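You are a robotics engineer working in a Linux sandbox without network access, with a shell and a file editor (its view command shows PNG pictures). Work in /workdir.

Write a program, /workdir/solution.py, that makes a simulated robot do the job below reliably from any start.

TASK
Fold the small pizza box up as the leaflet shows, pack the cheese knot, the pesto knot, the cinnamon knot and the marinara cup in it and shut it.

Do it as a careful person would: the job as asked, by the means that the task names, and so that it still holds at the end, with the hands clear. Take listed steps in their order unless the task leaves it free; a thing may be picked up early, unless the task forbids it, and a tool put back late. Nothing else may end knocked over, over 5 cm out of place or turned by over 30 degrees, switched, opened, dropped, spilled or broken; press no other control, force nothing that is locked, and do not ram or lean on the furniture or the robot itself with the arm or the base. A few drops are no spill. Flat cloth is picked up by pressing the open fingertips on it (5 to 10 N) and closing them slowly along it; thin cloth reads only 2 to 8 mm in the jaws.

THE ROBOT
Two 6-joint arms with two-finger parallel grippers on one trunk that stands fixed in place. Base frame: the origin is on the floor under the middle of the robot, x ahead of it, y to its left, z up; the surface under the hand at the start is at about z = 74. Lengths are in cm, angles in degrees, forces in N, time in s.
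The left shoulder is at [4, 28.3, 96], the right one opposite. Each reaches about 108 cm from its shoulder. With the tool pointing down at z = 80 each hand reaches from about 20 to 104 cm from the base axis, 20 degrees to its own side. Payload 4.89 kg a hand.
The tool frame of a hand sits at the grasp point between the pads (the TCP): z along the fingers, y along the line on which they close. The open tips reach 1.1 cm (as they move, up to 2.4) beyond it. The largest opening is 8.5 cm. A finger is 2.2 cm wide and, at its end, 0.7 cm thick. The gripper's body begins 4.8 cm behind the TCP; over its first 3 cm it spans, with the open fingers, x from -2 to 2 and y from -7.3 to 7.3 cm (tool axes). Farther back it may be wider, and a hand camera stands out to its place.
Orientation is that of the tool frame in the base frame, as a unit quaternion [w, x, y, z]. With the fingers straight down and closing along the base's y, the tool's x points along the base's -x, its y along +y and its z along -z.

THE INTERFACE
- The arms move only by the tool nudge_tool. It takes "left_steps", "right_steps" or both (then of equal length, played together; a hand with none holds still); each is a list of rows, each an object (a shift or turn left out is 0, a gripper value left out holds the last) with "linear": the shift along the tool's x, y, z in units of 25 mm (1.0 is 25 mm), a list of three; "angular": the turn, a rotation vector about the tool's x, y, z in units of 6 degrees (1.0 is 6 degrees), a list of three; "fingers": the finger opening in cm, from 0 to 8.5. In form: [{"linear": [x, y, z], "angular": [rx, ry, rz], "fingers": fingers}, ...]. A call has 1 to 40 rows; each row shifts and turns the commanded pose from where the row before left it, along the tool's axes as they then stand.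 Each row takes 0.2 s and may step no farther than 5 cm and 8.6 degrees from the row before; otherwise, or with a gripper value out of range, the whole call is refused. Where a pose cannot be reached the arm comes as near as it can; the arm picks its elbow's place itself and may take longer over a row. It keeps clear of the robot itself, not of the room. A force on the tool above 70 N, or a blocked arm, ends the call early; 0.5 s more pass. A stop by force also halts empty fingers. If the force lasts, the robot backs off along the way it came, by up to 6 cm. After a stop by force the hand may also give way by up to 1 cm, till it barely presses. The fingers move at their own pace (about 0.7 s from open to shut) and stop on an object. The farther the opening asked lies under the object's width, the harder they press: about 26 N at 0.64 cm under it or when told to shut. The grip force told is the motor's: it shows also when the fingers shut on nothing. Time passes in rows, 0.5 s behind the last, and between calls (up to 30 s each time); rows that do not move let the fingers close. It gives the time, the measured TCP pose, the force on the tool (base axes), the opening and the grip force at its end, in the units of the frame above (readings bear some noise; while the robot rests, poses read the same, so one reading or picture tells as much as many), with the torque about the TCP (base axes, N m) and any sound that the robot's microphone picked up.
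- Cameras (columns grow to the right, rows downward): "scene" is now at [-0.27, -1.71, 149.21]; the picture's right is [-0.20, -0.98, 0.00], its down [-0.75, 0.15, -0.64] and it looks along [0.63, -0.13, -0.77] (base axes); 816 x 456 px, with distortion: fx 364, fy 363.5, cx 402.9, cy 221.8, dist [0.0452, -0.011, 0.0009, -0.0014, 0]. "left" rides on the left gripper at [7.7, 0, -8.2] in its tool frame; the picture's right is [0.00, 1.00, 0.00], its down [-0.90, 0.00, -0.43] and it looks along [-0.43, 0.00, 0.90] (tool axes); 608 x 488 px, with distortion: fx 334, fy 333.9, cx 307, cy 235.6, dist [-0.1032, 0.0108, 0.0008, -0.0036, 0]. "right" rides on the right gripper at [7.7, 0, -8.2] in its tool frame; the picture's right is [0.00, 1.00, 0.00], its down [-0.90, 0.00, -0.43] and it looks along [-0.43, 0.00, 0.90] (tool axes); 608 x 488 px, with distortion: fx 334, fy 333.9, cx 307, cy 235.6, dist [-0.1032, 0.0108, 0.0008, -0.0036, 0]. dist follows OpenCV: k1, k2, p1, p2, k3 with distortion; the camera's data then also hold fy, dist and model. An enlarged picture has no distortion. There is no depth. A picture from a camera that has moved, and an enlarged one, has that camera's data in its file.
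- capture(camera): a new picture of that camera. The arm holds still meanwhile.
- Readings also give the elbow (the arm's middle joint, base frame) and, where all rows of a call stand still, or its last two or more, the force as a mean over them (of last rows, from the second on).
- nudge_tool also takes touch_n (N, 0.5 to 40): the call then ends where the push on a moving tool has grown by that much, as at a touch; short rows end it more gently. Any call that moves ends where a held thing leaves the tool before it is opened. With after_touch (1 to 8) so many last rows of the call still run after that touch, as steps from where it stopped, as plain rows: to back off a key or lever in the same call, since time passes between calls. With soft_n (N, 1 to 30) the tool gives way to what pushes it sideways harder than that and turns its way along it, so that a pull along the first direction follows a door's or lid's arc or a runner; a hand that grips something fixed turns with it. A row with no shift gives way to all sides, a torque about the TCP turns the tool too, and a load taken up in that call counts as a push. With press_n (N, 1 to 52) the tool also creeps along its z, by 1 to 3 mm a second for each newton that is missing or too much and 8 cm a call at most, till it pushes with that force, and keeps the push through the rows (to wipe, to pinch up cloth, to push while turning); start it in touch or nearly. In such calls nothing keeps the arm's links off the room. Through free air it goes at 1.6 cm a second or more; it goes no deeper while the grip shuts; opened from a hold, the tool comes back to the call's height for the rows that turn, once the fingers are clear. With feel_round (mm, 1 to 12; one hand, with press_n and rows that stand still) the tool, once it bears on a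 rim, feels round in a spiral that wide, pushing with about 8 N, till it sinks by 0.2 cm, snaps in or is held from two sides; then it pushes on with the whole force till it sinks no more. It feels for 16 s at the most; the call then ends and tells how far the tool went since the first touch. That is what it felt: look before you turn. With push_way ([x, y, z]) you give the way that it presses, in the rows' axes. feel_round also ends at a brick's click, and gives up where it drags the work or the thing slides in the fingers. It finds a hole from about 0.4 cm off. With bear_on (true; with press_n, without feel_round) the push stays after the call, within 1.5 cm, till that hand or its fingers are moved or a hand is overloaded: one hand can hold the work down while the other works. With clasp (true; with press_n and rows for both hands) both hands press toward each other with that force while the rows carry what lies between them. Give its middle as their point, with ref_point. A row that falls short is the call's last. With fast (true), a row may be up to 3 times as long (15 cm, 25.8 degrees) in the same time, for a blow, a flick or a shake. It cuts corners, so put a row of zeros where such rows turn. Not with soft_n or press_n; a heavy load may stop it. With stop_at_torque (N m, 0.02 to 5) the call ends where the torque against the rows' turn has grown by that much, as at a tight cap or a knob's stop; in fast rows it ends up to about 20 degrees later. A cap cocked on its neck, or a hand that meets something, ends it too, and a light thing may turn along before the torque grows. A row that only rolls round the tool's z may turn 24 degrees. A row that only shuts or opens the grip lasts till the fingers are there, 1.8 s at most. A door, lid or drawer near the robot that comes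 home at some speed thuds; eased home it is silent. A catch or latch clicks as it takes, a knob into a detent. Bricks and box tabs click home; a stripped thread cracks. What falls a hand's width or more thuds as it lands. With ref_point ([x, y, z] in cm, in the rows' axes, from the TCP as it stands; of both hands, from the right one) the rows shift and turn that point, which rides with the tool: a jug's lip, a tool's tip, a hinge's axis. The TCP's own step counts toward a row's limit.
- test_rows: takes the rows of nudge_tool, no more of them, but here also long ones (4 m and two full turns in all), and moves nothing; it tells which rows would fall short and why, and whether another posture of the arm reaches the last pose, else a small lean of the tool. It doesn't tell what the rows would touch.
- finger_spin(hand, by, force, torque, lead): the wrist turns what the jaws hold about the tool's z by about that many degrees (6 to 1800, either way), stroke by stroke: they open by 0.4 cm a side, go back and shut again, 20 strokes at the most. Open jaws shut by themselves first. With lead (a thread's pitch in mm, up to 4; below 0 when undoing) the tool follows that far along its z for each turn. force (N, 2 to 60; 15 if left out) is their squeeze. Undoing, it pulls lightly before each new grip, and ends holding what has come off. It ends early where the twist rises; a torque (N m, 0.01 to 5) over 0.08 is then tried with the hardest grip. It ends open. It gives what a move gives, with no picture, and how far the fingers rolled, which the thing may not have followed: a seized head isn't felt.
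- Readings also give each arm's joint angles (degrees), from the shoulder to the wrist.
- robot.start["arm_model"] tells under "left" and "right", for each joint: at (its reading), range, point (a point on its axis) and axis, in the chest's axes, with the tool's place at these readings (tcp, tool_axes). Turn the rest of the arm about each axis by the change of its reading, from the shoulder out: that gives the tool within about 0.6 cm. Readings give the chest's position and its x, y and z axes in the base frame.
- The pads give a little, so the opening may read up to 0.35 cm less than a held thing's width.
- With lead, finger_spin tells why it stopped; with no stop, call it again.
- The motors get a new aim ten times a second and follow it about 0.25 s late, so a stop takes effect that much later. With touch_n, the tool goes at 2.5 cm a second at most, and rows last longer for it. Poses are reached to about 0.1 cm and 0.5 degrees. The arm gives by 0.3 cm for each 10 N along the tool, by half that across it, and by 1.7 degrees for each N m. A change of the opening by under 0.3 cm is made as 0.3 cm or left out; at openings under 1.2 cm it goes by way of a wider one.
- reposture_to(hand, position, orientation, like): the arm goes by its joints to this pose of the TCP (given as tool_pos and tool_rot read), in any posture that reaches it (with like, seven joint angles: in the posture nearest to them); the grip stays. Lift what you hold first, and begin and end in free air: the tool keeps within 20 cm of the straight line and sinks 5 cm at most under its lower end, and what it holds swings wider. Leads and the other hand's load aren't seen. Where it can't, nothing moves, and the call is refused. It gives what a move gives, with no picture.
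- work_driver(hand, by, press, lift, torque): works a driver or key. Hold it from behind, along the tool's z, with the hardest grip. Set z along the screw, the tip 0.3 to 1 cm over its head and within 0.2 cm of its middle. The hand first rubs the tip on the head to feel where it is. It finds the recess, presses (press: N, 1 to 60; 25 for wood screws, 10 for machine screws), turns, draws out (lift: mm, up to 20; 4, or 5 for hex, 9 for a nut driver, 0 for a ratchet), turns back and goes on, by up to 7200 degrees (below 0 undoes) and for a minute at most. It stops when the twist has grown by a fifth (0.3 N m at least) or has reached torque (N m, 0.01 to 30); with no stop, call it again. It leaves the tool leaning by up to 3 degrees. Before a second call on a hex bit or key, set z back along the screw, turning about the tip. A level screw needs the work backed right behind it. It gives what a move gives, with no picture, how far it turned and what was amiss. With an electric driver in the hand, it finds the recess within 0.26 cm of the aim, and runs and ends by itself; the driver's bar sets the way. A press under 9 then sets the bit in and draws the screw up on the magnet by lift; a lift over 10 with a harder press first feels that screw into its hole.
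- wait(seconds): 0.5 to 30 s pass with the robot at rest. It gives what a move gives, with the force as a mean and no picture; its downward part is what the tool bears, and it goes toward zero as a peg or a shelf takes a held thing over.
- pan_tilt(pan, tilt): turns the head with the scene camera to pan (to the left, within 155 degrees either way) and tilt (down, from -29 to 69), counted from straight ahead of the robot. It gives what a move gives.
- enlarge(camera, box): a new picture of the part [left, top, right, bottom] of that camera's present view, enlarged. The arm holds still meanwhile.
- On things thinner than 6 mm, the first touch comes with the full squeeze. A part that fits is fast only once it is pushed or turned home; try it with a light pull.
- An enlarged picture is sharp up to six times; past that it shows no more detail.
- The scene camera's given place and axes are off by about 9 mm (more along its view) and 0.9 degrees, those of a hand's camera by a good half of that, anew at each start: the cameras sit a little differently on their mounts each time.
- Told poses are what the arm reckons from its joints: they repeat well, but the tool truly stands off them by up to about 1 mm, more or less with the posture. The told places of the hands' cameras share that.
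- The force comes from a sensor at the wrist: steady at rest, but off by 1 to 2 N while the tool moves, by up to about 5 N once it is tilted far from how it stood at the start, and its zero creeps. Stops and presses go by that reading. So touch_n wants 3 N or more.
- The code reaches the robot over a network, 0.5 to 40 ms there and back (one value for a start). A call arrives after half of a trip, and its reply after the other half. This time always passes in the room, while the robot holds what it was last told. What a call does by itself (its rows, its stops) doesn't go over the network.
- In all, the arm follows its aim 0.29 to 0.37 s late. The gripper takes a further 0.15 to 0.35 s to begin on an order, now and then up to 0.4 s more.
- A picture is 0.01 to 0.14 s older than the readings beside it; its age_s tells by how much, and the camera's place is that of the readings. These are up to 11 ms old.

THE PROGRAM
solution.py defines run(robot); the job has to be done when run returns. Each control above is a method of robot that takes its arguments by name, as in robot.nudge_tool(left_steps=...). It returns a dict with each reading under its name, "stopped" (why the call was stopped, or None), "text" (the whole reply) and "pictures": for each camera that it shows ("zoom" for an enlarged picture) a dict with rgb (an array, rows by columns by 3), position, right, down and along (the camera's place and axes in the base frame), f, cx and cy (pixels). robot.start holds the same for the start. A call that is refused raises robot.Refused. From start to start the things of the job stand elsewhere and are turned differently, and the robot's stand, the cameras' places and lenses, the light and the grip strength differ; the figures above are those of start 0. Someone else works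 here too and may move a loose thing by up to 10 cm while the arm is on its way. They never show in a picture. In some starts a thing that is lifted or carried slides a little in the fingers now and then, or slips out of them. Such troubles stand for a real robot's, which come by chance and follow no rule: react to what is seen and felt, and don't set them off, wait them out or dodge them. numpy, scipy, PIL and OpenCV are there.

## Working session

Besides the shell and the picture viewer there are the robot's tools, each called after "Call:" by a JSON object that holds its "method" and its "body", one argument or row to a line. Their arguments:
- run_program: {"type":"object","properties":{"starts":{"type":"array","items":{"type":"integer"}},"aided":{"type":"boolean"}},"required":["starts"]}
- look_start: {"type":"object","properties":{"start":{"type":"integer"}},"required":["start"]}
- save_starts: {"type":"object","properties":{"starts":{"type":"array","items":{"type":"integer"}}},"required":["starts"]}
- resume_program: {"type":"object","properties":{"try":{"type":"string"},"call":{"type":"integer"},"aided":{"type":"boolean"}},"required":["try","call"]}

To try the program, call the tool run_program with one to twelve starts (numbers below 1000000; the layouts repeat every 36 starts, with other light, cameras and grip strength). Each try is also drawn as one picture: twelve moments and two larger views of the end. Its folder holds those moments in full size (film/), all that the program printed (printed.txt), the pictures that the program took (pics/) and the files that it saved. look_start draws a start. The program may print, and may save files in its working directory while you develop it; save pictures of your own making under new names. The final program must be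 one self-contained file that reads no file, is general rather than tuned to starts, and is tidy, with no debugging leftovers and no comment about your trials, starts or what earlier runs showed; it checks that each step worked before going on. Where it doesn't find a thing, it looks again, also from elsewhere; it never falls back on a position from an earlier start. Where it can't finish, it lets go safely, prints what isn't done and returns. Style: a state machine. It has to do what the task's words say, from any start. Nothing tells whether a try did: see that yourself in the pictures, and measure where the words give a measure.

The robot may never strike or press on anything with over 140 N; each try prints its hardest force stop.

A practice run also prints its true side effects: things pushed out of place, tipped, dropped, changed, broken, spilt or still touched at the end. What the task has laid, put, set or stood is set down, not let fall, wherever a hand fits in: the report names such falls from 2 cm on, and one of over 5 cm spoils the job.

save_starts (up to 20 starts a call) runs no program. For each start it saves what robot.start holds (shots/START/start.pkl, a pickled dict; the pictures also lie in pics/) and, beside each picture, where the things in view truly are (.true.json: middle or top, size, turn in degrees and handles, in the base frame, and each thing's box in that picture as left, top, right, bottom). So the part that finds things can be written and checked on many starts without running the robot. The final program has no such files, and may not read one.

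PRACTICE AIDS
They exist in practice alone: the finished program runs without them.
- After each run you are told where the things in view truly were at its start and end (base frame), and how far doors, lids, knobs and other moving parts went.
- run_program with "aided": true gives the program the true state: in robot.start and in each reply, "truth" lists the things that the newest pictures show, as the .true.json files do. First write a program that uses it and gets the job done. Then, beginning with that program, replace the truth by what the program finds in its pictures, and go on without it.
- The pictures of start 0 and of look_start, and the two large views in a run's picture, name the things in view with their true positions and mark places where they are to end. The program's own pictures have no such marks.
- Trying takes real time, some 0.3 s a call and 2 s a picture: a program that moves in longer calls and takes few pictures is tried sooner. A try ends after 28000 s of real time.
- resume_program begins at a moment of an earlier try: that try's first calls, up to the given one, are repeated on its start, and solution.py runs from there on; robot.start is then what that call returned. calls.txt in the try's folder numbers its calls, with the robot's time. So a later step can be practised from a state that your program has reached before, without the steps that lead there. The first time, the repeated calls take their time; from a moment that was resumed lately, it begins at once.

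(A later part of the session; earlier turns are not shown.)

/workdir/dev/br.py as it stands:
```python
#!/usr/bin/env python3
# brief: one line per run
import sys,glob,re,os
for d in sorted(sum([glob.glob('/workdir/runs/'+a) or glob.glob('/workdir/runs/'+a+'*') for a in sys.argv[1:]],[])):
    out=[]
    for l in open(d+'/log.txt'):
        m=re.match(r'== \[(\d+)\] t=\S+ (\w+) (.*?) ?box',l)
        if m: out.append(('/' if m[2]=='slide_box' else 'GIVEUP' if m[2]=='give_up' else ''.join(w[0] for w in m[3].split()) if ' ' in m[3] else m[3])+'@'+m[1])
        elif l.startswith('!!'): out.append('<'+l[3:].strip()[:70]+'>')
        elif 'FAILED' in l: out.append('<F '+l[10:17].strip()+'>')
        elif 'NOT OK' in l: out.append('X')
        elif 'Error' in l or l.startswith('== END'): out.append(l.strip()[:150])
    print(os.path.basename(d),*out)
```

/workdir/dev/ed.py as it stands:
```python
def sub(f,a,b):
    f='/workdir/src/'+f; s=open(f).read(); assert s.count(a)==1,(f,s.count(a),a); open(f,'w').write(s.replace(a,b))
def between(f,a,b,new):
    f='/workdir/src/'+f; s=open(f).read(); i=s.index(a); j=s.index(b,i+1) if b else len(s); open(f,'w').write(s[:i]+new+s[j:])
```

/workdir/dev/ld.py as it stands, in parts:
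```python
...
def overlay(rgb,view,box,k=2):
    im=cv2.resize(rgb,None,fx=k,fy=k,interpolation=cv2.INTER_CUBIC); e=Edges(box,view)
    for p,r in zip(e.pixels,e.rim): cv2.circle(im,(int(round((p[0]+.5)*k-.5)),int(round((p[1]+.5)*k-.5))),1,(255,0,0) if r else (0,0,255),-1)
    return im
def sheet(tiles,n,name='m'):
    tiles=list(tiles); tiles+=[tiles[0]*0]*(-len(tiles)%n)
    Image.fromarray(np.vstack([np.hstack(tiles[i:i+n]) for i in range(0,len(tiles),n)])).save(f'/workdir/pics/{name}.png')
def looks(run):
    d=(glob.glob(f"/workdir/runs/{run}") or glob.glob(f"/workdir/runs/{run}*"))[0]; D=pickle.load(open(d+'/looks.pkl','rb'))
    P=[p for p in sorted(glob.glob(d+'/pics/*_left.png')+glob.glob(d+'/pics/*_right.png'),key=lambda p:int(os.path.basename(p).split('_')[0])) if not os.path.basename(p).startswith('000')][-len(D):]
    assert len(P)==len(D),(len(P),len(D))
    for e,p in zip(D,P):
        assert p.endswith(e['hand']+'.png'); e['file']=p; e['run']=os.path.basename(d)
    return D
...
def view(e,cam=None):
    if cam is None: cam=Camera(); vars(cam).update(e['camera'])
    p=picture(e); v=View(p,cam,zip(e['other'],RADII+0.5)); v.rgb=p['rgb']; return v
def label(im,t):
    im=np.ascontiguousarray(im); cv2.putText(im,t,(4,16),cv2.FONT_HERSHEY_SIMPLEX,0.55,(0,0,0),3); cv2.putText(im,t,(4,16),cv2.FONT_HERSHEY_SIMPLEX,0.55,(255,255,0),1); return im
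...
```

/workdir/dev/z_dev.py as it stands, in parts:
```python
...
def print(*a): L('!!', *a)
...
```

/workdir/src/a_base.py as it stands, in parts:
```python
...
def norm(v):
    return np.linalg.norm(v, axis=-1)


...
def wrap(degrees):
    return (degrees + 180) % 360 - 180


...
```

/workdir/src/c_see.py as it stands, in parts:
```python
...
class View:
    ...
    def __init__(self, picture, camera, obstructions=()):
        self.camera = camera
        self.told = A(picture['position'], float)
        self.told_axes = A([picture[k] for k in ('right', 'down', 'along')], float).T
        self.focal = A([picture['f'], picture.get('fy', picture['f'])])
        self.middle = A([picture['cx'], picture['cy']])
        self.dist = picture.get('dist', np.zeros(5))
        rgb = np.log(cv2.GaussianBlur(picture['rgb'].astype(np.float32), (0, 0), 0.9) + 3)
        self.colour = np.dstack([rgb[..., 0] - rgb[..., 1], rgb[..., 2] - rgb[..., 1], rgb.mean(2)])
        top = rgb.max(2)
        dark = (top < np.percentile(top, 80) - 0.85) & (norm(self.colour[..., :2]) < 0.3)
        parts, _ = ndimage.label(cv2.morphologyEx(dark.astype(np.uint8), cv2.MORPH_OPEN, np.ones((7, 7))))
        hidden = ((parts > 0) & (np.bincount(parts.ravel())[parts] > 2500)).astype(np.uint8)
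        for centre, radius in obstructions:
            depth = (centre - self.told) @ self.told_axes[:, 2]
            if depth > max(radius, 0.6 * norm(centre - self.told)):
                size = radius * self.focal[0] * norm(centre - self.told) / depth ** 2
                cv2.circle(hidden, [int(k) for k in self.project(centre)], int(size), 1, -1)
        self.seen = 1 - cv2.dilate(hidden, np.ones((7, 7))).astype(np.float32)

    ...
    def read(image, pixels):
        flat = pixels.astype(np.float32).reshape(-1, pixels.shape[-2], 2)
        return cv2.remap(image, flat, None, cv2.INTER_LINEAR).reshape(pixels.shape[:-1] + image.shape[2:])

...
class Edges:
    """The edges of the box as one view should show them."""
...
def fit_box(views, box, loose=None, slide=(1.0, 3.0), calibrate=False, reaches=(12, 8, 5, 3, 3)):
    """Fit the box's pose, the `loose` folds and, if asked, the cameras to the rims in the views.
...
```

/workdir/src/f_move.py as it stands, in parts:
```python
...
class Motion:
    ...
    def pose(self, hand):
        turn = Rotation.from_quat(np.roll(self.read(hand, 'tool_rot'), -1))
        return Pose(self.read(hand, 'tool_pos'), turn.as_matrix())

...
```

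```bash
cd /workdir; cat src/d_room.py
```

```text
# ---------------------------------------------------------------------------------- the table

THINGS = ('cheese knot', 'pesto knot', 'cinnamon knot', 'marinara cup')


def footprint(box, grow=0.0):
    """The map cells under the box."""
    mask = np.zeros(GRID_SIZE, np.uint8)
    for name in BLANK:
        cells = (box.corners(name)[:, 1::-1] - GRID_LOW[::-1]) / CELL
        cv2.fillConvexPoly(mask, np.round(cells).astype(np.int32), 1)
    return depth_in(mask == 0) <= grow


def depth_in(mask):
    """How far inside the mask each cell lies; below 0 outside it."""
    if mask.all() or not mask.any():
        return np.full(mask.shape, 99.0 if mask.any() else -99.0)
    return CELL * (ndimage.distance_transform_edt(mask) - ndimage.distance_transform_edt(~mask))


def learn_colours(views, box):
    """Take each camera's colours of card and table from the flat blank and its surroundings."""
    on, around = footprint(box, -1.5), footprint(box, 7) & ~footprint(box, 2)
    for camera in {view.camera for view in views}:
        laid = [(view.from_above(view.colour)[..., :2], view.from_above(view.seen) > 0.99)
                for view in views if view.camera is camera]
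        card = np.concatenate([colour[on & seen] for colour, seen in laid])
        table = np.concatenate([colour[around & seen] for colour, seen in laid])
        if len(card) > 500:
            camera.card = np.median(card, 0)
            camera.table = camera.card + (-0.18, 0.32)
            grey = table[norm(table - camera.table) < 0.12]
            if len(grey) > 200:
                camera.table = np.median(grey, 0)


def ground_in(view, blank):
    """Which cells a view shows as bare table top (or mat), as the floor below, and at all."""
    smooth = cv2.GaussianBlur(view.colour, (0, 0), 1.5)
    light = cv2.GaussianBlur(view.colour[..., 2], (0, 0), 0.8)
    rough = view.from_above(cv2.morphologyEx(light, cv2.MORPH_GRADIENT, np.ones((5, 5))))
    tint = view.from_above(smooth)[..., :2] - view.camera.table
    seen = (view.from_above(view.seen) > 0.99) & (norm(GRID - view.eye[:2]) < 1.5 * (view.eye[2] - TABLE))
    grey = seen & (norm(tint) < 0.1) & (tint[..., 0] - tint[..., 1] < 0.085) & (rough < 0.13)
    mat = ndimage.binary_opening(seen & (tint[..., 0] < -0.3), iterations=2)
    known = ndimage.binary_dilation(mat, iterations=3) | blank
    parts, _ = ndimage.label(ndimage.binary_opening(grey | known, iterations=2))
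    sizes = np.bincount(parts.ravel())
    joined = np.isin(parts, parts[blank]) | (sizes[parts] * CELL ** 2 > 900)
    floor = seen & (tint[..., 0] > 0.28) & (tint[..., 1] > -0.35) & ~blank
    return joined & (parts > 0) & (grey | mat), floor, seen


def best_rectangle(votes):
    """The turned rectangle on the map that holds the most votes, as a mask."""
    centre = (np.argwhere(votes > 0).mean(0) * CELL + GRID_LOW)
    steps = np.arange(-120, 120.0)
    plane = np.stack(np.meshgrid(steps, steps, indexing='ij'), -1)

    def best_at(yaw):
        cells = (centre + plane @ rot(UP, yaw)[:2, :2].T - GRID_LOW) / CELL
        turned = View.read(votes, cells[..., ::-1]) - 1e-3
        limits = [[100, 140], [100, 140]]
        for axis in (0, 1, 0, 1, 0, 1):
            total = np.cumsum(turned.take(range(*limits[1 - axis]), 1 - axis).sum(1 - axis))
            end = (total - np.minimum.accumulate(total)).argmax()
            begin = total[:end + 1].argmin()
            limits[axis] = [begin + 1, max(end + 1, begin + 2)]
        return total[end] - total[begin], yaw, limits

    _, yaw, _ = max(best_at(yaw) for yaw in np.arange(0, 90, 3.0))
    _, yaw, limits = max(best_at(yaw + more) for more in np.arange(-2.5, 2.6, 0.5))
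    along = (GRID - centre) @ rot(UP, yaw)[:2, :2] - steps[0] + 0.5
    return ((along > A(limits)[:, 0]) & (along < A(limits)[:, 1])).all(-1)


def blobs(likeness, least, most):
    """The middles of the round patches of a map whose area lies between two bounds."""
    parts, count = ndimage.label(ndimage.binary_opening(ndimage.binary_fill_holes(likeness > 0.5)))
    found = []
    for number, window in enumerate(ndimage.find_objects(parts), 1):
        window = tuple(slice(max(0, each.start - 1), each.stop + 1) for each in window)
        part = parts[window] == number
        weight = np.maximum(likeness[window], ndimage.binary_erosion(part)) * ndimage.binary_dilation(part)
        if least < weight.sum() * CELL ** 2 < most:
            middle = (GRID[window] * weight[..., None]).sum((0, 1)) / weight.sum()
            if norm(GRID[window][part] - middle).max() < 3.4:
                found.append(middle)
    return found


def doughy(colour):
    """How much colours, taken against the table's, look like a knot."""
    return np.clip((-colour[..., 1] - 0.42) / 0.12, 0, 1) * (colour[..., 0] > -0.1)


def find_things(view):
    """The knots and cups that a view shows, as (middle, colour) and as middles."""
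    colour = cv2.GaussianBlur(view.colour, (0, 0), 0.8) - np.r_[view.camera.table, 0].astype(np.float32)
    seen = ndimage.binary_erosion(view.from_above(view.seen, 2) > 0.99, iterations=5)
    seen &= norm(GRID - view.eye[:2]) < view.eye[2] - TABLE
    low, high = view.from_above(colour, 1.7), view.from_above(colour, 3.05)
    red = np.clip((high[..., 0] + high[..., 1] - 0.06) / 0.1, 0, 1) * (high[..., 0] > 0.1)

    def cell(middle):
        return tuple(np.round((middle - GRID_LOW) / CELL).astype(int))

    knots = [(middle, np.median(low[norm(GRID - middle) < 1.5], 0))
             for middle in blobs(doughy(low), 8, 24) if seen[cell(middle)]]
    return knots, [middle for middle in blobs(red, 12, 30)
                   if seen[cell(middle)] and red[abs(norm(GRID - middle) - 4.2) < 0.6].mean() < 0.15]


def name_things(knots, cups):
    """Tell apart three knots and a cup that stand together: the reddest, then the brightest."""
    for cup in sorted(cups, key=lambda cup: sum(norm(knot[0] - cup) for knot in knots)):
        near = [knot for knot in knots if norm(knot[0] - cup) < 22]
        if len(near) == 3:
            near.sort(key=lambda knot: knot[1][0])
            pesto, cheese = sorted(near[:2], key=lambda knot: knot[1][2])
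            return dict(zip(THINGS, (cheese[0], pesto[0], near[2][0], cup)))
    return None


def tray_under(things):
    """The map cells of the square tray on which the things stand two by two."""
    places = A(list(things.values()))
    offsets = (places - places.mean(0)) @ (1, 1j)
    yaw = np.degrees(np.angle((offsets ** 4).sum())) / 4 + 45
    return (abs((GRID - places.mean(0)) @ rot(UP, yaw)[:2, :2]) < 9.7).all(-1)


class Room:
    """The table top and what stands on it, as maps of distances."""
    TALL, LOW = 28.0, 3.5

    def __init__(self):
        self.maps = np.full(GRID_SIZE + (3,), 99, np.float32)
        self.maps[..., 1] = 31 - GRID[..., 0]

    def chart(self, views, box, tray):
        """Until this is done, tall things are taken to stand everywhere ahead of the robot."""
        blank = footprint(box, 1.5)
        bare, floor, seen = np.any([ground_in(view, blank) for view in views], 0)
        top = best_rectangle(np.where(bare & ~floor, 1, -1.0 * (floor & ~bare)).astype(np.float32))
        free = ndimage.binary_closing(bare | blank | (depth_in(tray) > -3), iterations=4)
        tall = ndimage.binary_opening(seen & ~free & (depth_in(top) > 2.5), iterations=5)
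        self.maps[..., 0], self.maps[..., 1] = depth_in(top), -depth_in(tall)
        self.set_tray(tray)

    def set_tray(self, tray):
        self.maps[..., 2] = -depth_in(tray) - 0.5

    def lookup(self, points):
        """At each point: how far it is inside the table's edge, from tall things and from the tray."""
        cells = np.round((points[..., :2] - GRID_LOW) / CELL).astype(int)
        cells = np.clip(cells, 0, A(GRID_SIZE) - 1)
        return np.moveaxis(self.maps[cells[..., 0], cells[..., 1]], -1, 0)

    def clearance(self, balls):
        """How far an arm stays off the table and the things on it; the fingers may touch the table."""
        _, tall, low = self.lookup(balls)
        height = balls[..., 2] - TABLE
        gap = np.minimum(*(np.where((away > 0) & (over > 0), np.hypot(away, over), np.maximum(away, over))
                           for away, over in ((tall, height - self.TALL), (low, height - self.LOW))))
        gap[..., 4:] = np.minimum(gap[..., 4:], height[..., 4:] + 1)
        return (gap - RADII).min(-1)
```

```bash
cd /workdir; for s in 6 11 8 18; do python3 dev/br.py 046_start$s | cut -c1-1500; done; cat > dev/t1.py <<'EOF'
exec(open('/workdir/dev/ld.py').read())
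tiles=[]
for run in ('046_start6','046_start11'):
    D=looks(run)
    for k,g in groupby([e for e in D if e['tag'] and e['tag'][0]=='locate' and e['task'] in ('raise','shut')],lambda e:e['tag']):
        g=list(g); vs=[view(e) for e in g]; box=Box(*g[0]['prior']); t=Box(*g[0]['truth'])
        loose={name: 8 if name in FRONT else 3 for name, fold in box.folds.items() if abs(fold) > 5 and name not in g[0]['locked']}
        b,share,u=fit_box(vs,box,loose)
        print(run,k,[e['hand'] for e in g],round(share,2),b.pose-box.pose,[int(Edges(box,v).rim.sum()) for v in vs],'BW/LID',[round(box.folds[n]) for n in LID],[round(t.folds[n]) for n in LID])
        if share<0.45 and len(tiles)<6 and k[2]%3==0 or (share<0.45 and len(tiles)<2):
            tiles+=[label(cv2.resize(overlay(v.rgb,v,box),None,fx=.4,fy=.4,interpolation=cv2.INTER_AREA),f'{run} {k[2]} {share:.2f}') for v in vs]
sheet(tiles[:6],3)
EOF
python3 dev/t1.py
```

```text
046_start6 /@24 ls@35 /@60 rs@71 lbe@96 rfe@115 lfe@134 rbe@154 fw@173 <crease front: an arm fell short of its pose> fw@195 /@213 iw@224 /@264 rw@274 /@299 lw@310 flap@335 /@360 lift@371 raise@389 <F locate> <raise lid: the box is not where it was> raise@402 <F locate> <raise lid: the box is not where it was> /@410 raise@421 ck@438 pk@463 X pk@488 ck@513 mc@533 shut@550 <F locate> <shut: the box is not where it was> shut@562 <F locate> <shut: the box is not where it was> /@574 shut@584 <F locate> <shut: the box is not where it was> shut@596 <F locate> <shut: the box is not where it was> /@608 <Not done: shut> == END t=1404.2 calls 609 cpu 31 [  68.4   -4.3 -159. ] WT=85 BW=29 LID=6 FLAP=70 RS=90 RW=92 RBE=91 LS=90 LW=90 LBE=92
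046_start11 rs@25 /@51 ls@61 rbe@86 lbe@105 rfe@124 lfe@143 /@162 fw@173 iw@198 /@238 rw@248 /@274 lw@284 flap@309 /@335 lift@347 raise@365 <F locate> <raise lid: the box is not where it was> raise@378 <F locate> <raise lid: the box is not where it was> /@391 raise@401 ck@418 pk@445 ck@470 mc@489 shut@505 == END t=1266.8 calls 529 cpu 25 [  70.3   -2.9 -153. ] FW=90 WT=86 IW=93 BW=88 LID=92 FLAP=88 RS=90 RW=91 RFE=90 RBE=93
046_start8 ls@24 /@49 rs@59 lfe@83 rbe@102 lbe@121 rfe@140 fw@159 X fw@183 <F locate> <crease front: the box is not where it was> /@196 fw@208 <F locate> <crease front: the box is not where it was> fw@220 <F locate> <crease front: the box is not where it was> /@232 fw@241 <F locate> <crease front: the box is not where it was> fw@254 <F locate> <crease front: the box is not where it was> /@268 fw@278 <F locate> <crease front: the box is not where it was> <Not done: front wall, inner wall, right wing, left wing, flap, lift, r> == END t=679.5 calls 293 cpu 20 [  70.   -12.9 -128. ] FW=47 WT=54 IW=22 RS=90 RFE=89 RBE=93 LS=90 LFE=89 LBE=91
046_start18 ls@24 /@53 rs@64 lfe@91 rbe@110 rfe@129 /@148 lbe@157 fw@176 X fw@200 /@217 iw@227 /@267 rw@277 lw@301 flap@327 /@352 lift@363 raise@381 ck@398 pk@427 ck@450 mc@468 shut@484 == END t=1195.5 calls 507 cpu 24 [  77.  -20. -170.] FW=90 WT=86 IW=93 LID=92 FLAP=88 RS=90 RW=91 RFE=90 RBE=91 LFE=90
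046_start6 ('locate', (), 392) ['left', 'right'] 0.47 [-0.02  0.04  0.07] [130, 189] BW/LID [11, 5] [12, 5]
046_start6 ('locate', (), 397) ['right'] 0.32 [-0.18 -0.12  0.42] [186] BW/LID [11, 5] [12, 5]
046_start6 ('locate', (), 405) ['left', 'right'] 0.45 [0.01 0.02 0.13] [132, 187] BW/LID [11, 5] [12, 5]
046_start6 ('locate', (), 413) ['left'] 0.69 [-0.1   0.09  0.06] [192] BW/LID [11, 5] [12, 5]
046_start6 ('locate', (), 424) ['left', 'right'] 0.69 [-0.02  0.02  0.24] [128, 128] BW/LID [11, 5] [11, 5]
046_start6 ('locate', (), 429) ['right'] 0.63 [-0.01 -0.16  0.34] [124] BW/LID [11, 5] [11, 5]
046_start6 ('locate', (), 553) ['left', 'right'] 0.6 [-0.04 -0.23  0.05] [237, 110] BW/LID [23, 17] [30, 6]
046_start6 ('locate', (), 558) ['right'] 0.44 [ 0.02 -0.16  0.39] [100] BW/LID [23, 17] [30, 6]
046_start6 ('locate', (), 565) ['left', 'right'] 0.62 [ 0.07 -0.1  -0.09] [238, 117] BW/LID [23, 16] [30, 6]
046_start6 ('locate', (), 570) ['right'] 0.34 [-0.02 -0.11  0.23] [150] BW/LID [23, 16] [30, 6]
046_start6 ('locate', (), 576) ['left'] 0.67 [-0.08  0.05 -0.14] [188] BW/LID [22, 17] [30, 6]
046_start6 ('locate', (), 587) ['left', 'right'] 0.55 [-0.03 -0.13  0.08] [251, 153] BW/LID [22, 17] [29, 6]
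046_start6 ('locate', (), 592) ['right'] 0.23 [ 0.19 -0.84  0.35] [170] BW/LID [22, 17] [29, 6]
046_start6 ('locate', (), 599) ['left', 'right'] 0.49 [ 0.04 -0.13 -0.01] [251, 217] BW/LID [20, 18] [29, 6]
046_start6 ('locate', (), 604) ['right'] 0.3 [ 0.03 -0.37  0.16] [160] BW/LID [20, 18] [29, 6]
046_start11 ('locate', (), 368) ['left', 'right'] 0.51 [ 0.2   0.05 -0.14] [119, 146] BW/LID [9, 5] [13, -1]
046_start11 ('locate', (), 373) ['right'] 0.36 [ 0.01 -0.21  0.03] [152] BW/LID [9, 5] [13, -1]
046_start11 ('locate', (), 381) ['left', 'right'] 0.5 [0.02 0.03 0.02] [120, 162] BW/LID [5, 8] [13, -2]
046_start11 ('locate', (), 386) ['right'] 0.38 [-0.17 -0.27  0.3 ] [154] BW/LID [5, 8] [13, -2]
046_start11 ('locate', (), 394) ['left'] 0.67 [-0.12  0.06  0.14] [200] BW/LID [6, 7] [13, -2]
046_start11 ('locate', (), 404) ['left', 'right'] 0.53 [ 0.    0.11 -0.02] [132, 161] BW/LID [6, 7] [13, -2]
046_start11 ('locate', (), 409) ['right'] 0.48 [-0.1  -0.44  0.49] [161] BW/LID [6, 7] [13, -2]
046_start11 ('locate', (), 508) ['left', 'right'] 0.65 [ 0.   -0.09  0.24] [205, 206] BW/LID [27, 1] [28, -1]
046_start11 ('locate', (), 513) ['right'] 0.73 [-0.05  0.01  0.12] [148] BW/LID [27, 1] [28, -1]
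```

View /workdir/pics/m.png

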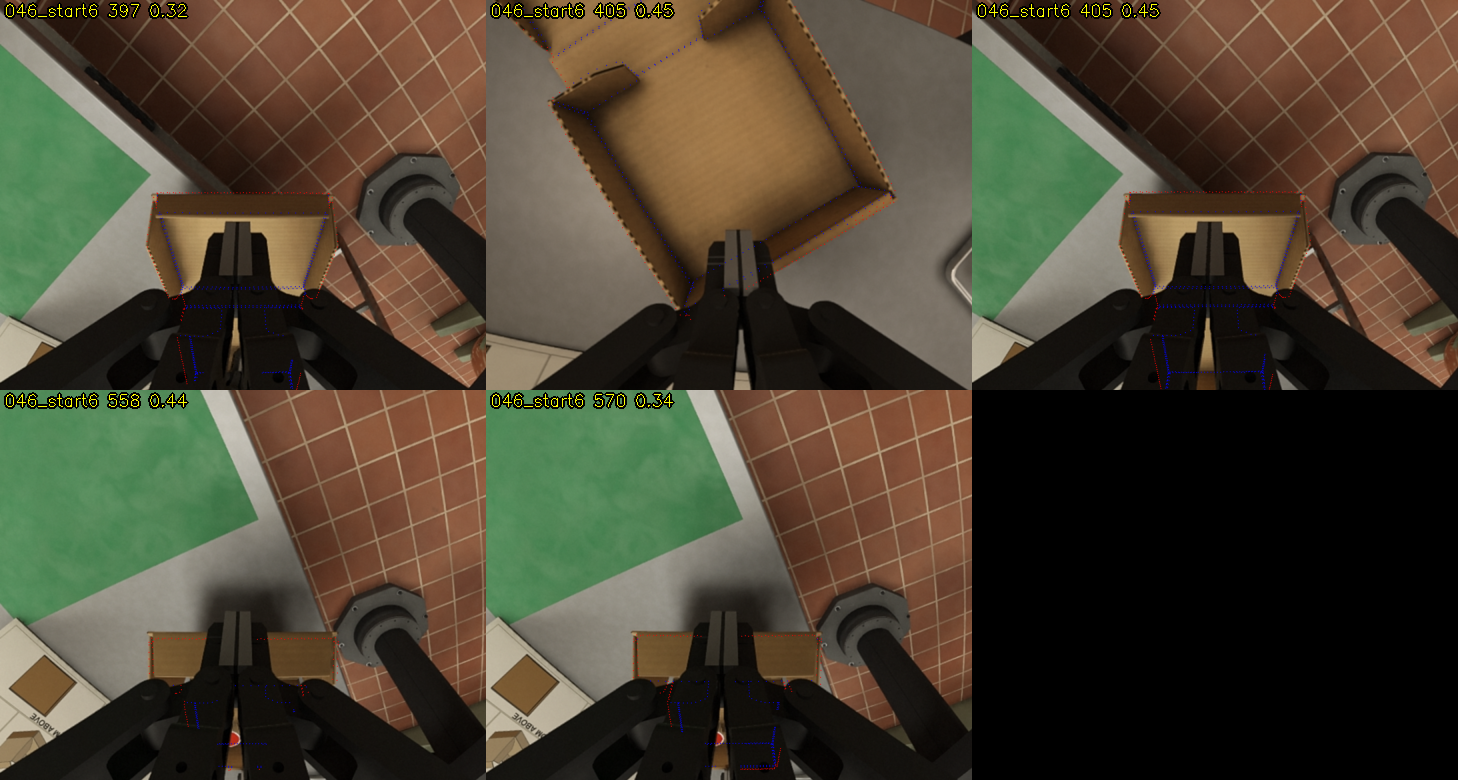

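```bash
cd /workdir; cat > dev/t2.py <<'EOF'
exec(open('/workdir/dev/ld.py').read())
res=defaultdict(list)
for d in sorted(glob.glob('/workdir/runs/046_start*'))[::int(sys.argv[1])]:
    D=looks(os.path.basename(d))
    for k,g in groupby([e for e in D if e['tag'] and e['tag'][0]=='locate'],lambda e:e['tag']):
        g=list(g); vs=[view(e) for e in g]; box=Box(*g[0]['prior']); t=Box(*g[0]['truth'])
        loose={name: 8 if name in FRONT else 3 for name, fold in box.folds.items() if abs(fold) > 5 and name not in g[0]['locked']}
        b,share,u=fit_box(vs,box,loose)
        task=(g[0]['task'] or '-').replace('left ','').replace('right ','')
        res[task if task not in THINGS else 'pack',len(g)].append((share,norm((b.pose-t.pose)[:2]),norm((box.pose-t.pose)[:2]),abs(wrap(b.pose[2]-t.pose[2]))))
for k,v in sorted(res.items()):
    v=A(v); print(k,len(v),'share',np.percentile(v[:,0],[0,10,50]),'err',np.percentile(v[:,1],[50,90,100]),'prior',np.percentile(v[:,2],[50,90,100]),'yaw',v[:,3].max().round(1))
EOF
python3 - <<'EOF'
exec(open('dev/ed.py').read())
sub('c_see.py', "(norm(self.colour[..., :2]) < 0.3)", "(norm(self.colour[..., :2] - camera.table) < 0.42)")
EOF
time OMP_NUM_THREADS=1 python3 dev/t2.py 1
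```

```text
('-', 1) 2 share [0.86 0.86 0.88] err [0.06 0.06 0.06] prior [0.09 0.09 0.09] yaw 0.2
('back ear', 1) 29 share [0.71 0.8  0.86] err [0.18 0.28 0.46] prior [0.12 0.23 0.3 ] yaw 0.6
('back ear', 2) 24 share [0.68 0.74 0.8 ] err [0.14 0.23 0.29] prior [0.17 0.23 0.29] yaw 0.7
('flap', 1) 17 share [0.67 0.74 0.97] err [0.16 0.27 0.32] prior [0.19 0.25 0.36] yaw 0.6
('flap', 2) 10 share [0.84 0.84 0.87] err [0.19 0.27 0.36] prior [0.14 0.25 0.35] yaw 0.7
('front ear', 1) 27 share [0.59 0.74 0.83] err [0.22 0.34 0.39] prior [0.18 0.29 0.4 ] yaw 0.7
('front ear', 2) 22 share [0.54 0.69 0.8 ] err [0.16 0.28 0.33] prior [0.2  0.25 0.38] yaw 0.7
('front wall', 1) 28 share [0.04 0.27 0.78] err [0.3  0.49 0.63] prior [0.18 0.31 0.33] yaw 0.8
('front wall', 2) 19 share [0.48 0.64 0.77] err [0.2  0.31 0.33] prior [0.14 0.27 0.33] yaw 0.7
('inner wall', 1) 23 share [0.62 0.69 0.76] err [0.32 0.47 0.52] prior [0.17 0.34 0.45] yaw 1.2
('inner wall', 2) 10 share [0.68 0.73 0.8 ] err [0.12 0.26 0.34] prior [0.16 0.23 0.23] yaw 0.8
('lift', 1) 10 share [0.65 0.65 0.71] err [0.11 0.24 0.3 ] prior [0.11 0.27 0.29] yaw 0.4
('lift', 2) 10 share [0.57 0.63 0.7 ] err [0.1  0.27 0.29] prior [0.14 0.21 0.31] yaw 0.4
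('raise', 1) 16 share [0.45 0.5  0.69] err [0.17 0.5  0.91] prior [0.11 0.17 0.18] yaw 0.7
('raise', 2) 14 share [0.55 0.57 0.64] err [0.11 0.16 0.18] prior [0.1  0.2  0.34] yaw 0.6
('shut', 1) 13 share [0.48 0.54 0.72] err [0.19 0.53 0.73] prior [0.14 0.19 0.26] yaw 0.6
('shut', 2) 12 share [0.72 0.73 0.77] err [0.12 0.29 0.35] prior [0.17 0.26 0.35] yaw 0.6
('side', 1) 42 share [0.62 0.75 0.91] err [0.13 0.25 0.4 ] prior [0.12 0.24 0.38] yaw 0.7
('side', 2) 28 share [0.72 0.78 0.87] err [0.11 0.19 0.38] prior [0.12 0.18 0.25] yaw 0.6
('wing', 1) 28 share [0.67 0.73 0.88] err [0.13 0.28 0.33] prior [0.15 0.25 0.34] yaw 0.7
('wing', 2) 21 share [0.69 0.79 0.88] err [0.12 0.27 0.41] prior [0.17 0.25 0.34] yaw 0.9
real	0m49.641s
user	0m47.574s
sys	0m0.504s
```

```bash
cd /workdir; cat src/e_plan.py
```

```text
# ---------------------------------------------------------------------------------- planning

SIDES = ('right side', 'left side')
EARS = ('right front ear', 'left front ear', 'right back ear', 'left back ear')
FRONT = ('front wall', 'wall top', 'inner wall')
WINGS = ('right wing', 'left wing')
CREASED = dict(zip(FRONT, (50, 56, 27)))
WALLED = dict.fromkeys(SIDES + EARS + FRONT, 90)
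FOLDED = {**WALLED, **dict.fromkeys(WINGS, 92), 'flap': 68}
OVERFOLD = {**dict.fromkeys(SIDES + EARS, 166), **dict.fromkeys(WINGS, 161), 'flap': 124}
BULKY = [6, 7, 9, 10, 12, 16, 19, 21, 24]
HOVER = 12.0
SLOTS = A([(3.4, 3.6), (-3.4, 3.6), (3.4, -3.2), (-3.4, -3.2)])

Stance = namedtuple('Stance', 'margin worker work hold')
Reach = namedtuple('Reach', 'margin hand first then')


def hovering(tip, R=down(0)):
    """Where a fingertip waits before it comes down along its own axis."""
    return tip + R[:, 2] / R[2, 2] * max(HOVER - tip[2], 5)


def width(name):
    """How far a panel reaches out from its crease."""
    panel = BLANK[name]
    return ((panel.outline - panel.hinge) @ heading(panel.out)).max()


def rate_poses(room, hand, p, R, opening=0):
    """The margin that each row of tool poses leaves an arm, and the arm's shape at each pose."""
    q, slack = ARMS[hand].solve(p, R)
    margin = np.where(abs(np.diff(q[..., 5])).max(-1, initial=0) > 180, -9, slack.min(-1))
    balls = np.zeros(p.shape[:-1] + (len(RADII), 3))
    reached = margin > 0
    if reached.any():
        balls[reached] = ARMS[hand].balls(q[reached], opening)
        margin[reached] = np.minimum(margin[reached], room.clearance(balls[reached]).min(-1))
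    return margin, balls


class Ways:
    """Several ways for one hand to do its part, each a row of (fingertip, orientation)."""

    def __init__(self, ways, costs=None, opening=0):
        self.ways, self.opening = ways, opening
        self.costs = np.zeros(len(ways)) if costs is None else A(costs)
        self.R = A([[R for _, R in way] for way in ways])
        self.tips = A([[tip for tip, _ in way] for way in ways], float)
        self.p = self.tips - self.R[..., 2] * TIP

    def rate(self, room, hand, box):
        return rate_poses(room, hand, box.world(self.p), box.axes @ self.R, self.opening)


def holds(points, states):
    """Ways to press a closed, leaning hand on one of the points, clear of the box in all states."""
    ways, costs = [], []
    for point, lean, toward, spin in product(points, (20, 30, 42, 54), range(0, 360, 30), (180, 0)):
        R = down(toward + spin, lean, toward)
        tip = A([*point, CARD + 1.1 * sin(lean)])
        ways.append([(tip, R), (hovering(tip, R), R)])
        costs.append(0.03 * lean + 1.5 * (lean > 45) + 0.1 * norm(A(point) - points[0]))
    found = Ways(ways)
    balls = hand_balls(found.p[:, 0], found.R[:, 0])[:, 2:] + UP * TABLE
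    gap = np.min([Box(folds=state).distance(balls) for state in states] + [balls[..., 2] - TABLE], 0)
    gap = (gap - HAND_BALLS[2:, 3]).min(1)
    keep = np.flatnonzero(gap > 0.6)
    return Ways([ways[k] for k in keep], [costs[k] + max(0, 1.5 - gap[k]) for k in keep])


class Task:
    """A step for two hands: one works while the other holds the box down.

    `support` lists (x, y, depth): points that have to lie so far inside the table's edge.
    """

    def __init__(self, name, state, work, hold, support):
        self.name, self.work, self.hold, self.support = name, work, hold, A(support, float)
        self.outline = Box(folds=state).outline()

    def margin(self, room, box):
        return self.stance(room, box).margin

    def stance(self, room, box):
        """The best choice of hands and ways with the box where it is."""
        best = Stance(-9, None, None, None)
        room_left = (room.lookup(box.world(self.support * (1, 1, 0)))[0] - self.support[:, 2]).min()
        room_left = min(room_left, room.lookup(box.world(self.outline))[1:].min() + 0.5, 3)
        top = -np.inf
        for hand in HANDS if room_left > 0 else ():
            work, working = self.work.rate(room, hand, box)
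            if work.max() <= 0:
                continue
            hold, holding = self.hold.rate(room, OTHER[hand], box)
            hold = np.minimum(hold, room.lookup(box.world(self.hold.tips[:, 0]))[0] - 3)
            ways, usable = np.flatnonzero(work > 0), np.flatnonzero(hold > 0)
            if not len(usable):
                continue
            margins = np.minimum(np.minimum(work[ways, None], hold[usable]), room_left)
            costs = self.work.costs[ways, None] + self.hold.costs[usable]
            margins = np.minimum(margins, ball_gap(working[ways, None, -1], holding[usable, 0], BULKY) - 1)
            for k in np.argsort(-worth(margins, costs), axis=None)[:16]:
                i, j = np.unravel_index(k, margins.shape)
                if worth(margins[i, j], costs[i, j]) <= top:
                    break
                poses, holder = working[ways[i]], holding[usable[j]]
                margin = min(margins[i, j], ball_gap(poses, holder[0]).min() - 1,
                             ball_gap(poses[[0, -1]], holder[1]).min() - 1)
                if worth(margin, costs[i, j]) > top:
                    top = worth(margin, costs[i, j])
                    best = Stance(margin, hand, self.work.ways[ways[i]], self.hold.ways[usable[j]])
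        return best


def worth(margin, cost):
    return margin + 2 * np.minimum(margin, 1.5) - 0.5 * cost


def over_path(name, top, shift):
    """A fingertip's way from a panel's free edge up and over its crease, drifting along the crease."""
    panel, reach, path = BLANK[name], width(name), []
    for fold in np.linspace(10, top, 26):
        if fold < 90:
            early = max(0, 1 - fold / 57)
            out, up = reach * cos(fold) - 0.8 * early, max(0.1, reach * sin(fold) - 1.2 + 0.6 * early)
        else:
            out, up = (reach - 1.2) * cos(fold), (reach - 1.2) * sin(fold) + CARD / 2 * (1 - cos(fold))
        path.append(panel.hinge * (1, 1, 0) + heading(panel.out) * (out + CARD / 2 * sin(fold) + 1.1)
                    + heading(panel.out + 90) * shift + UP * up)
    return path


def flap_task(name, state, done, points, shifts):
    """Folding up a panel that lies flat on the table."""
    panel, top = BLANK[name], OVERFOLD[name]
    start, ways = panel.hinge * (1, 1, 0) + heading(panel.out) * (width(name) + 2), []
    for shift in shifts:
        over = over_path(name, top, shift)
        ways += [[(tip, down(panel.out + spin)) for tip in (hovering(start), start, over[12], over[-1])]
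                 for spin in (0, 180)]
    work = Ways(ways, np.repeat(np.abs(shifts), 2) * 0.1)
    hold = holds(points, [done, {**done, name: top}])
    return Task(name, state, work, hold, [(*start[:2], 2), (*points[0], 4), (0, 3, 6)])


def ear_path(name, R, top):
    """A fingertip's sweep round an ear's upright crease."""
    sx, sy = np.sign(BLANK[name].hinge[:2])
    path = []
    for fold in np.r_[-50, np.linspace(-30, top, 19)]:
        along, behind = A([-sx * sin(fold), sy * cos(fold), 0]), A([sx * cos(fold), sy * sin(fold), 0])
        finger = CARD / 2 + 1.1 * abs(R[:, 0] @ behind) + 0.7 * abs(R[:, 1] @ behind)
        path.append(A([sx * 9.15, sy * 9.35, 2.2]) + 3.8 * along + behind * (finger + max(0, -fold) / 23))
    return path


def side_push(name, R):
    """A fingertip's way that sets the side wall next to an ear upright again."""
    sx, sy = np.sign(BLANK[name].hinge[:2])
    finger = 1.1 * abs(R[0, 0]) + 0.7 * abs(R[0, 1])
    return [A([sx * (x + finger), sy * y, 4.1]) for x, y in ((11, 12), (11, 6.5), (8.95, 6.5), (10.5, 6.5))]


def ear_task(name):
    ways = []
    for yaw in (0, 90, 180, 270):
        path = ear_path(name, down(yaw), OVERFOLD[name])
        ways.append([(tip, down(yaw)) for tip in [hovering(path[0])] + path[::6] + [hovering(path[8])]])
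    state, (sx, sy) = dict.fromkeys(SIDES, 90), np.sign(BLANK[name].hinge[:2])
    points = [(0, -sy), (-3 * sx, -4 * sy), (0, 6 - 18 * sy), (-4 * sx, 27)]
    hold = holds(points, [{**state, **dict.fromkeys(EARS, fold)} for fold in (0, 95)])
    return Task(name, state, Ways(ways), hold, [(0, 0, 7), (0, 6, 4), (0, -5, 4)])


def front_path(R, lean):
    """A fingertip's way that stands the front wall up and bends its inner wall over.

    On the way the hand comes to lean away from the box by `lean`.
    """
    path = []
    for fold in range(6, 91, 4):
        early = max(0, 1 - fold / 69)
        path.append(A([0, -10.75 - 10.5 * cos(fold) - CARD / 2 * sin(fold) + 0.8 * early,
                       min(8.2, 10.5 * sin(fold) - 2.3 + 1.3 * early)]))
    for tilt in range(10, 91, 10):
        crease = A([0, -9.65 + 0.75 * sin(tilt / 2), 5.2 + 0.75 * cos(tilt / 2)])
        path.append(crease + rot(X, -tilt) @ (0, -CARD / 2, 3.3) - 1.1 * cos(tilt) * Y)
    path += list(np.linspace((0, -5.9, 5.2), (0, -6.9, 3.9), 6))
    leans = np.interp(range(len(path)), [8, 22], [0, lean])
    return [(tip + UP * 1.1 * sin(each), rot(X, each) @ R) for tip, each in zip(path, leans)]


def wall_pinch(lean, y, z):
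    """Tip, tilt and opening with one finger on the front wall's top edge and one's end at y, z."""
    tilt, inner = rot(X, -lean), A([0, y, z])
    opening = (inner - (0, -9.8, 5.35)) @ tilt[:, 1]
    return inner - tilt[:, 1] * opening / 2 - tilt[:, 2] * (TIP - tip_length(opening)), tilt, opening


def crease_task():
    ways = [[((0, -22, HOVER), R), ((0, -22, 0), R), *front_path(R, lean)[12::8]]
            for lean in (0, 18) for R in (down(90), down(270))]
    state = dict.fromkeys(SIDES + EARS, 93)
    hold = holds([(0, 6), (0, 4), (0, 8)], [state])
    return Task('front wall', state, Ways(ways, [0, 0, 1, 1]), hold, [(0, -22, 2), (0, -5, 6)])


def roll_task():
    poses = (((0, -20, HOVER), 20), ((0, -20, 3.5), 20), ((0, -8, 5), 20),
             ((0, -8.5, 2.6), 0), ((0, -9.2, HOVER), 0), ((0, -9.5, 2), -30))
    ways = Ways([[(tip, rot(X, tilt) @ down(yaw)) for tip, tilt in poses] for yaw in (0, 180)], opening=3)
    state = {**dict.fromkeys(SIDES + EARS, 93), **CREASED}
    hold = holds([(0, 6), (0, 12), (0, 18), (0, 24)], [state])
    return Task('inner wall', state, ways, hold, [(0, -10, 2), (0, -5, 6)])


def lid_point(wall, lid, along=18.35):
    """A point on the lid's middle line, for folds of the back wall and of the lid."""
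    return A([0, 9.65 + 5.1 * cos(wall) + along * cos(wall + lid),
              CARD / 2 + 5.1 * sin(wall) + along * sin(wall + lid)])


def lid_arc(swing):
    """Where an upright fingertip stands behind the lid's edge to swing it up so far."""
    edge = lid_point(swing, 0)
    return edge + 1.25 * Y - UP * min(edge[2] - 0.5, np.interp(swing, [10, 45, 90], [3.5, 2.8, 3.8]))


def lid_push(swing):
    """Where the fingertip bears on the lid once the back wall stands and the lid swings on."""
    lean = np.interp(swing, [90, 130], [0, 20])
    touch = lid_point(90, swing - 90, np.interp(swing, [100, 145], [15.5, 8.5]))
    off = CARD / 2 + 1.1 * abs(sin(swing + lean))
    return touch + off * A([0, sin(swing), -cos(swing)]), down(90, lean, 90)


def flap_grip(swing, yaw):
    """Where the fingers hold the lid's flap while they lift the lid so far."""
    tilt = rot(X, 0.62 * swing)
    return lid_point(0.62 * swing, 0.38 * swing) + 1.8 * tilt[:, 2], tilt @ down(yaw)


BEHIND_LID = A([0, 36.2, 0.6])
BACK_PUSH = down(90, 35, 90)
TUCK = down(-90, 25, -90)
ON_TABLE = [(x, y, 0) for x in (-9, 9) for y in (-9.5, 9.5)]


def lift_task():
    ways = [[(hovering(tip), R), *(flap_grip(swing, yaw) for swing in (0, 20, 35, 50, 65))]
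            for yaw in (0, 180) for tip, R in [flap_grip(0, yaw)]]
    hold = holds([(0, -1), (0, 2)], [FOLDED, {**FOLDED, 'back wall': 40, 'lid': 25}])
    return Task('lift', FOLDED, Ways(ways, opening=4), hold, [(0, 0, 7), (0, 14, 2)])


def raise_task():
    way = [(tip, down(90)) for tip in (BEHIND_LID + 18 * UP, BEHIND_LID, lid_arc(45), lid_arc(90))]
    way += [(tip, BACK_PUSH) for tip in ((0, 13.9, 18), (0, 10.6, 4.5), (0, 24, 12), (0, 26, 22))]
    hold = holds([(0, -1), (0, -3)], [FOLDED, {**FOLDED, 'back wall': 60, 'lid': 40},
                                                 {**FOLDED, 'back wall': 90, 'lid': 10}])
    return Task('raise', FOLDED, Ways([way]), hold, [(0, 0, 7), (0, 9, 2)])


def shut_task():
    way = [(tip, down(90)) for tip in (BEHIND_LID + 22 * UP, BEHIND_LID, lid_arc(45), lid_arc(90))]
    way += [lid_push(swing) for swing in (128, 150, 180)]
    hold = Ways([[(A([0, -9.3, 6.0]), TUCK), (A([0, -16, 14.0]), TUCK)]])
    return Task('shut', {**FOLDED, 'back wall': 25, 'lid': 5}, Ways([way]), hold, ON_TABLE)


def carry_path(box, source, target):
    """Where a carried thing's underside goes: low over the table and just over the box's wall."""
    line = np.linspace(source, target, 2 + int(norm(target - source) / 2))
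    heights = np.arange(4.0, 26, 0.5)
    rim = A([(2.6 * cos(a), 2.6 * sin(a), z) for a in range(0, 360, 45) for z in (0, 1.5, 3)])
    points = np.dstack(np.broadcast_arrays(line[:, :1], line[:, 1:], TABLE + heights))
    clear = box.distance(points[:, :, None] + rim).min(2) > 1.0
    clear &= box.distance(points + 10 * UP) > 6.5
    lowest = heights[np.where(clear.all(1), 0, np.minimum(len(heights) - clear[:, ::-1].argmin(1), len(heights) - 1))]
    return np.c_[line, TABLE + ndimage.maximum_filter1d(lowest, 3)]


class Packing:
    """The step that puts one thing into its slot; `places` tells where all the things are."""

    def __init__(self, name, slot, places):
        self.name, self.slot, self.places = name, slot, places

    def yaws(self, room, box):
        """The turns of the hand at which the open fingers come down clear of everything else."""
        place = self.places[self.name]
        others = A([other for name, other in self.places.items() if name != self.name])
        yaws = azimuth(others[norm(others - place).argmin()] - place) + np.arange(0, 360, 22.5)
        fingers = A([hand_balls(A([*place, TABLE + 3]), down(yaw), 7)[:8] for yaw in yaws])
        gaps = np.min([norm(fingers[:, :2, None, :2] - others).min((1, 2)) - 3.6,
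                       abs(room.lookup(fingers[:, :2])[2] + 1).min(1) + 0.3,
                       (box.distance(fingers) - RADII[:8]).min(1)], 0)
        return yaws[gaps > min(gaps.max(), 2) - 0.3]

    def reach(self, room, box):
        """The best hand, with its turns for taking the thing and for setting it down."""
        place, target = self.places[self.name], box.world([*self.slot, 0])[:2]
        pairs = A([(yaw, yaw + wrap(box.pose[2] + 45 + 90 * k - yaw))
                   for yaw in self.yaws(room, box) for k in range(4)])
        pairs = pairs[abs(pairs[:, 1] - pairs[:, 0]) <= 70]
        p = A([[*place, TABLE + 13], [*place, TABLE + 9], [*(place + target) / 2, TABLE + 9],
               [*target, TABLE + 13], [*target, TABLE + 3]])
        R = A([[down(first)] * 2 + [down((first + then) / 2)] + [down(then)] * 2 for first, then in pairs])
        best = Reach(-9, None, None, None)
        for hand in HANDS:
            margin, balls = rate_poses(room, hand, np.broadcast_to(p, R.shape[:-1]), R, 6)
            if margin.max() > 0:
                margin = np.minimum(margin, (box.distance(balls) - RADII)[..., 4:].min((1, 2)) + 1)
                margin = np.minimum(margin, 3) - abs(pairs[:, 1] - pairs[:, 0]) / 500
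                if margin.max() > best.margin:
                    best = Reach(margin.max(), hand, *pairs[margin.argmax()])
        return best

    def margin(self, room, box):
        if box.folds['back wall'] < 5:
            box = box.folded({**FOLDED, 'back wall': 30, 'lid': 12})
        line = np.linspace([*self.places[self.name], TABLE + 10], box.world([*self.slot, 10]), 20)
        margin = min(room.lookup(box.world(ON_TABLE))[0].min(),
                     box.distance(line).min() - 2, box.distance(line + 6 * UP).min() - 6)
        return min(margin, self.reach(room, box).margin) if margin > 0 else margin


def make_tasks(places):
    """All steps in their order, as groups whose members may come in any order."""
    sides = [flap_task(name, {}, dict.fromkeys(SIDES, 90), [(-2.5 * sx, y) for y in (0, -3, 3)], (0, -5, 5))
             for name, sx in zip(SIDES, (1, -1))]
    wings = [flap_task(name, WALLED, FOLDED, [(-3 * sx, y) for y in (25.5, 22, 29)], (0, -3.5, 3.5))
             for name, sx in zip(WINGS, (1, -1))]
    flap = flap_task('flap', {**FOLDED, 'flap': 0}, FOLDED, [(0, 22), (0, 19)], (0, -4, 4))
    return [sides, [ear_task(name) for name in EARS], [crease_task()], [roll_task()], wings + [flap],
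            [lift_task()], [raise_task()], *([Packing(name, slot, places)] for name, slot in zip(THINGS, SLOTS)), [shut_task()]]


class Moves:
    """The poses to which the box can be slid, with the cheapest way to each."""

    def __init__(self, room, box, turning):
        steps = [np.arange(-24, 25) * 3.0, np.arange(-33, 34) * 3.0, np.arange(36 if turning else 1) * 10.0]
        poses = box.pose + np.stack(np.meshgrid(*steps, indexing='ij'), -1)
        here = np.ravel_multi_index((24, 33, 0), poses.shape[:3])
        self.poses = poses.reshape(-1, 3)
        outline = box.outline()
        hull = outline[cv2.convexHull(outline[:, :2].astype(np.float32), returnPoints=False)[:, 0]]
        outline = np.concatenate([hull + (np.roll(hull, 1, 0) - hull) * k / 3 for k in range(3)])
        free = np.full(len(self.poses), -9.0)
        near = room.lookup(self.poses)[0] > 4
        near &= np.min([norm(self.poses[:, :2] - arm.base[:2]) for arm in ARMS.values()], 0) < 92
        near[here] = True
        for yaw in np.unique(self.poses[:, 2]):
            pick = np.flatnonzero(near & (self.poses[:, 2] == yaw))
            points = self.poses[pick, None] * (1, 1, 0) + np.r_[[(0, 5, 0)], outline] @ rot(UP, yaw).T
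            inside, tall, low = room.lookup(points)
            free[pick] = np.min([inside[:, 0] - 5, tall.min(1), low.min(1), points[..., 0].min(1) - 16], 0)
        usable = (free >= min(1.5, free[here] - 0.1)).reshape(poses.shape[:3])
        index = np.arange(usable.size).reshape(usable.shape)
        links = []
        for step in A(list(np.ndindex(3, 3, 3 if turning else 1))) - (1, 1, turning):
            both = usable & np.roll(usable, step, (0, 1, 2))
            ends = index[both], np.roll(index, step, (0, 1, 2))[both]
            links.append((*ends, norm(step * (3, 3, 2.5)) * (1 + np.maximum(0, 3 - free[ends[1]])) + 1e-3))
        starts, ends, costs = (np.concatenate(each) for each in zip(*links))
        self.costs, self.before = dijkstra(sparse.csr_matrix((costs, (starts, ends)), (usable.size,) * 2),
                                           indices=here, return_predecessors=True)
        self.coarse = (np.indices(usable.shape).sum(0) % 2 == 0) & (index % usable.shape[2] % 2 == 0)
        self.coarse = (self.coarse & (np.indices(usable.shape)[0] % 2 == 0)).ravel()

    def best(self, box, demands):
        """The way to the nearest pose that suits the first demand and as many next ones as may be."""
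        reachable = np.flatnonzero(np.isfinite(self.costs))
        reachable = reachable[np.argsort(self.costs[reachable])]
        for nodes in (reachable[self.coarse[reachable]], reachable[~self.coarse[reachable]]):
            margins = A([demands[0](box.at(self.poses[node])) for node in nodes])
            if (margins > 1.5).any():
                break
        if not (margins > 0.7).any():
            return None
        keep = margins >= min(1.5, margins.max())
        nodes, margins = nodes[keep][:150], margins[keep][:150]
        for demand in demands[1:]:
            more = np.minimum(margins, [demand(box.at(self.poses[node])) for node in nodes])
            if not (more > 1.2).any():
                break
            nodes, margins = nodes[more > 1.2], more[more > 1.2]
        path = [nodes[(self.costs[nodes] - 12 * margins).argmin()]]
        while self.before[path[-1]] >= 0:
            path.append(self.before[path[-1]])
        path = self.poses[path[::-1]]
        path[:, 2] = np.unwrap(path[:, 2], period=360)
        return path


def sliding_grips(box):
    """Where a hand may take the box to slide it, as (fingertip, orientation, cost)."""
    walls = [(A([9.15 * sx, y, 3]), 90, X) for name, sx in zip(SIDES, (1, -1)) if box.folds[name] > 70
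             for y in (0, -3)]
    walls += [(A([x, -9.25, 3]), 0, Y) for x in (0, -3, 3) if box.folds['inner wall'] > 70]
    if walls:
        return [(tip, rot(across, lean) @ down(yaw + spin), abs(lean) / 20 + abs(tip[:2]).min() / 10)
                for tip, yaw, across in walls for spin in (0, 180) for lean in (0, -25, 25)]
    return [(A([0, 6, CARD + 1.1 * sin(lean)]), down(toward + 180, lean, toward), lean / 20)
            for lean in (0, 20, 40) for toward in range(0, 360, 30)]


def plan_slides(room, box, path):
    """Hands with their tool poses along a path of box poses, those first that follow most of it."""
    axes = A([rot(UP, yaw) for yaw in path[:, 2]])
    origins = np.c_[path[:, :2], np.full(len(path), TABLE)]
    plans = []
    for tip, R, cost in sliding_grips(box):
        p, turned = origins + axes @ (tip - R[:, 2] * TIP), axes @ R
        if (box.distance(hand_balls(p[0], turned[0], 3)) - HAND_BALLS[:, 3])[4:].min() < 0.5:
            continue
        for hand in HANDS:
            margin, _ = rate_poses(room, hand, np.stack([p, p - 10 * turned[..., 2]], 1),
                                   np.stack([turned] * 2, 1), 3)
            roll = ARMS[hand].solve(p, turned)[0][:, 5]
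            fine = (margin > 0.7) & (abs(np.diff(roll, prepend=roll[0])) < 90)
            count = np.argmin(np.r_[fine, False])
            if count > 1:
                plans.append((cost - count - min(margin[:count].min(), 3) / 3, hand, p[:count], turned[:count]))
    return [plan[1:] for plan in sorted(plans, key=lambda plan: plan[0])]
```

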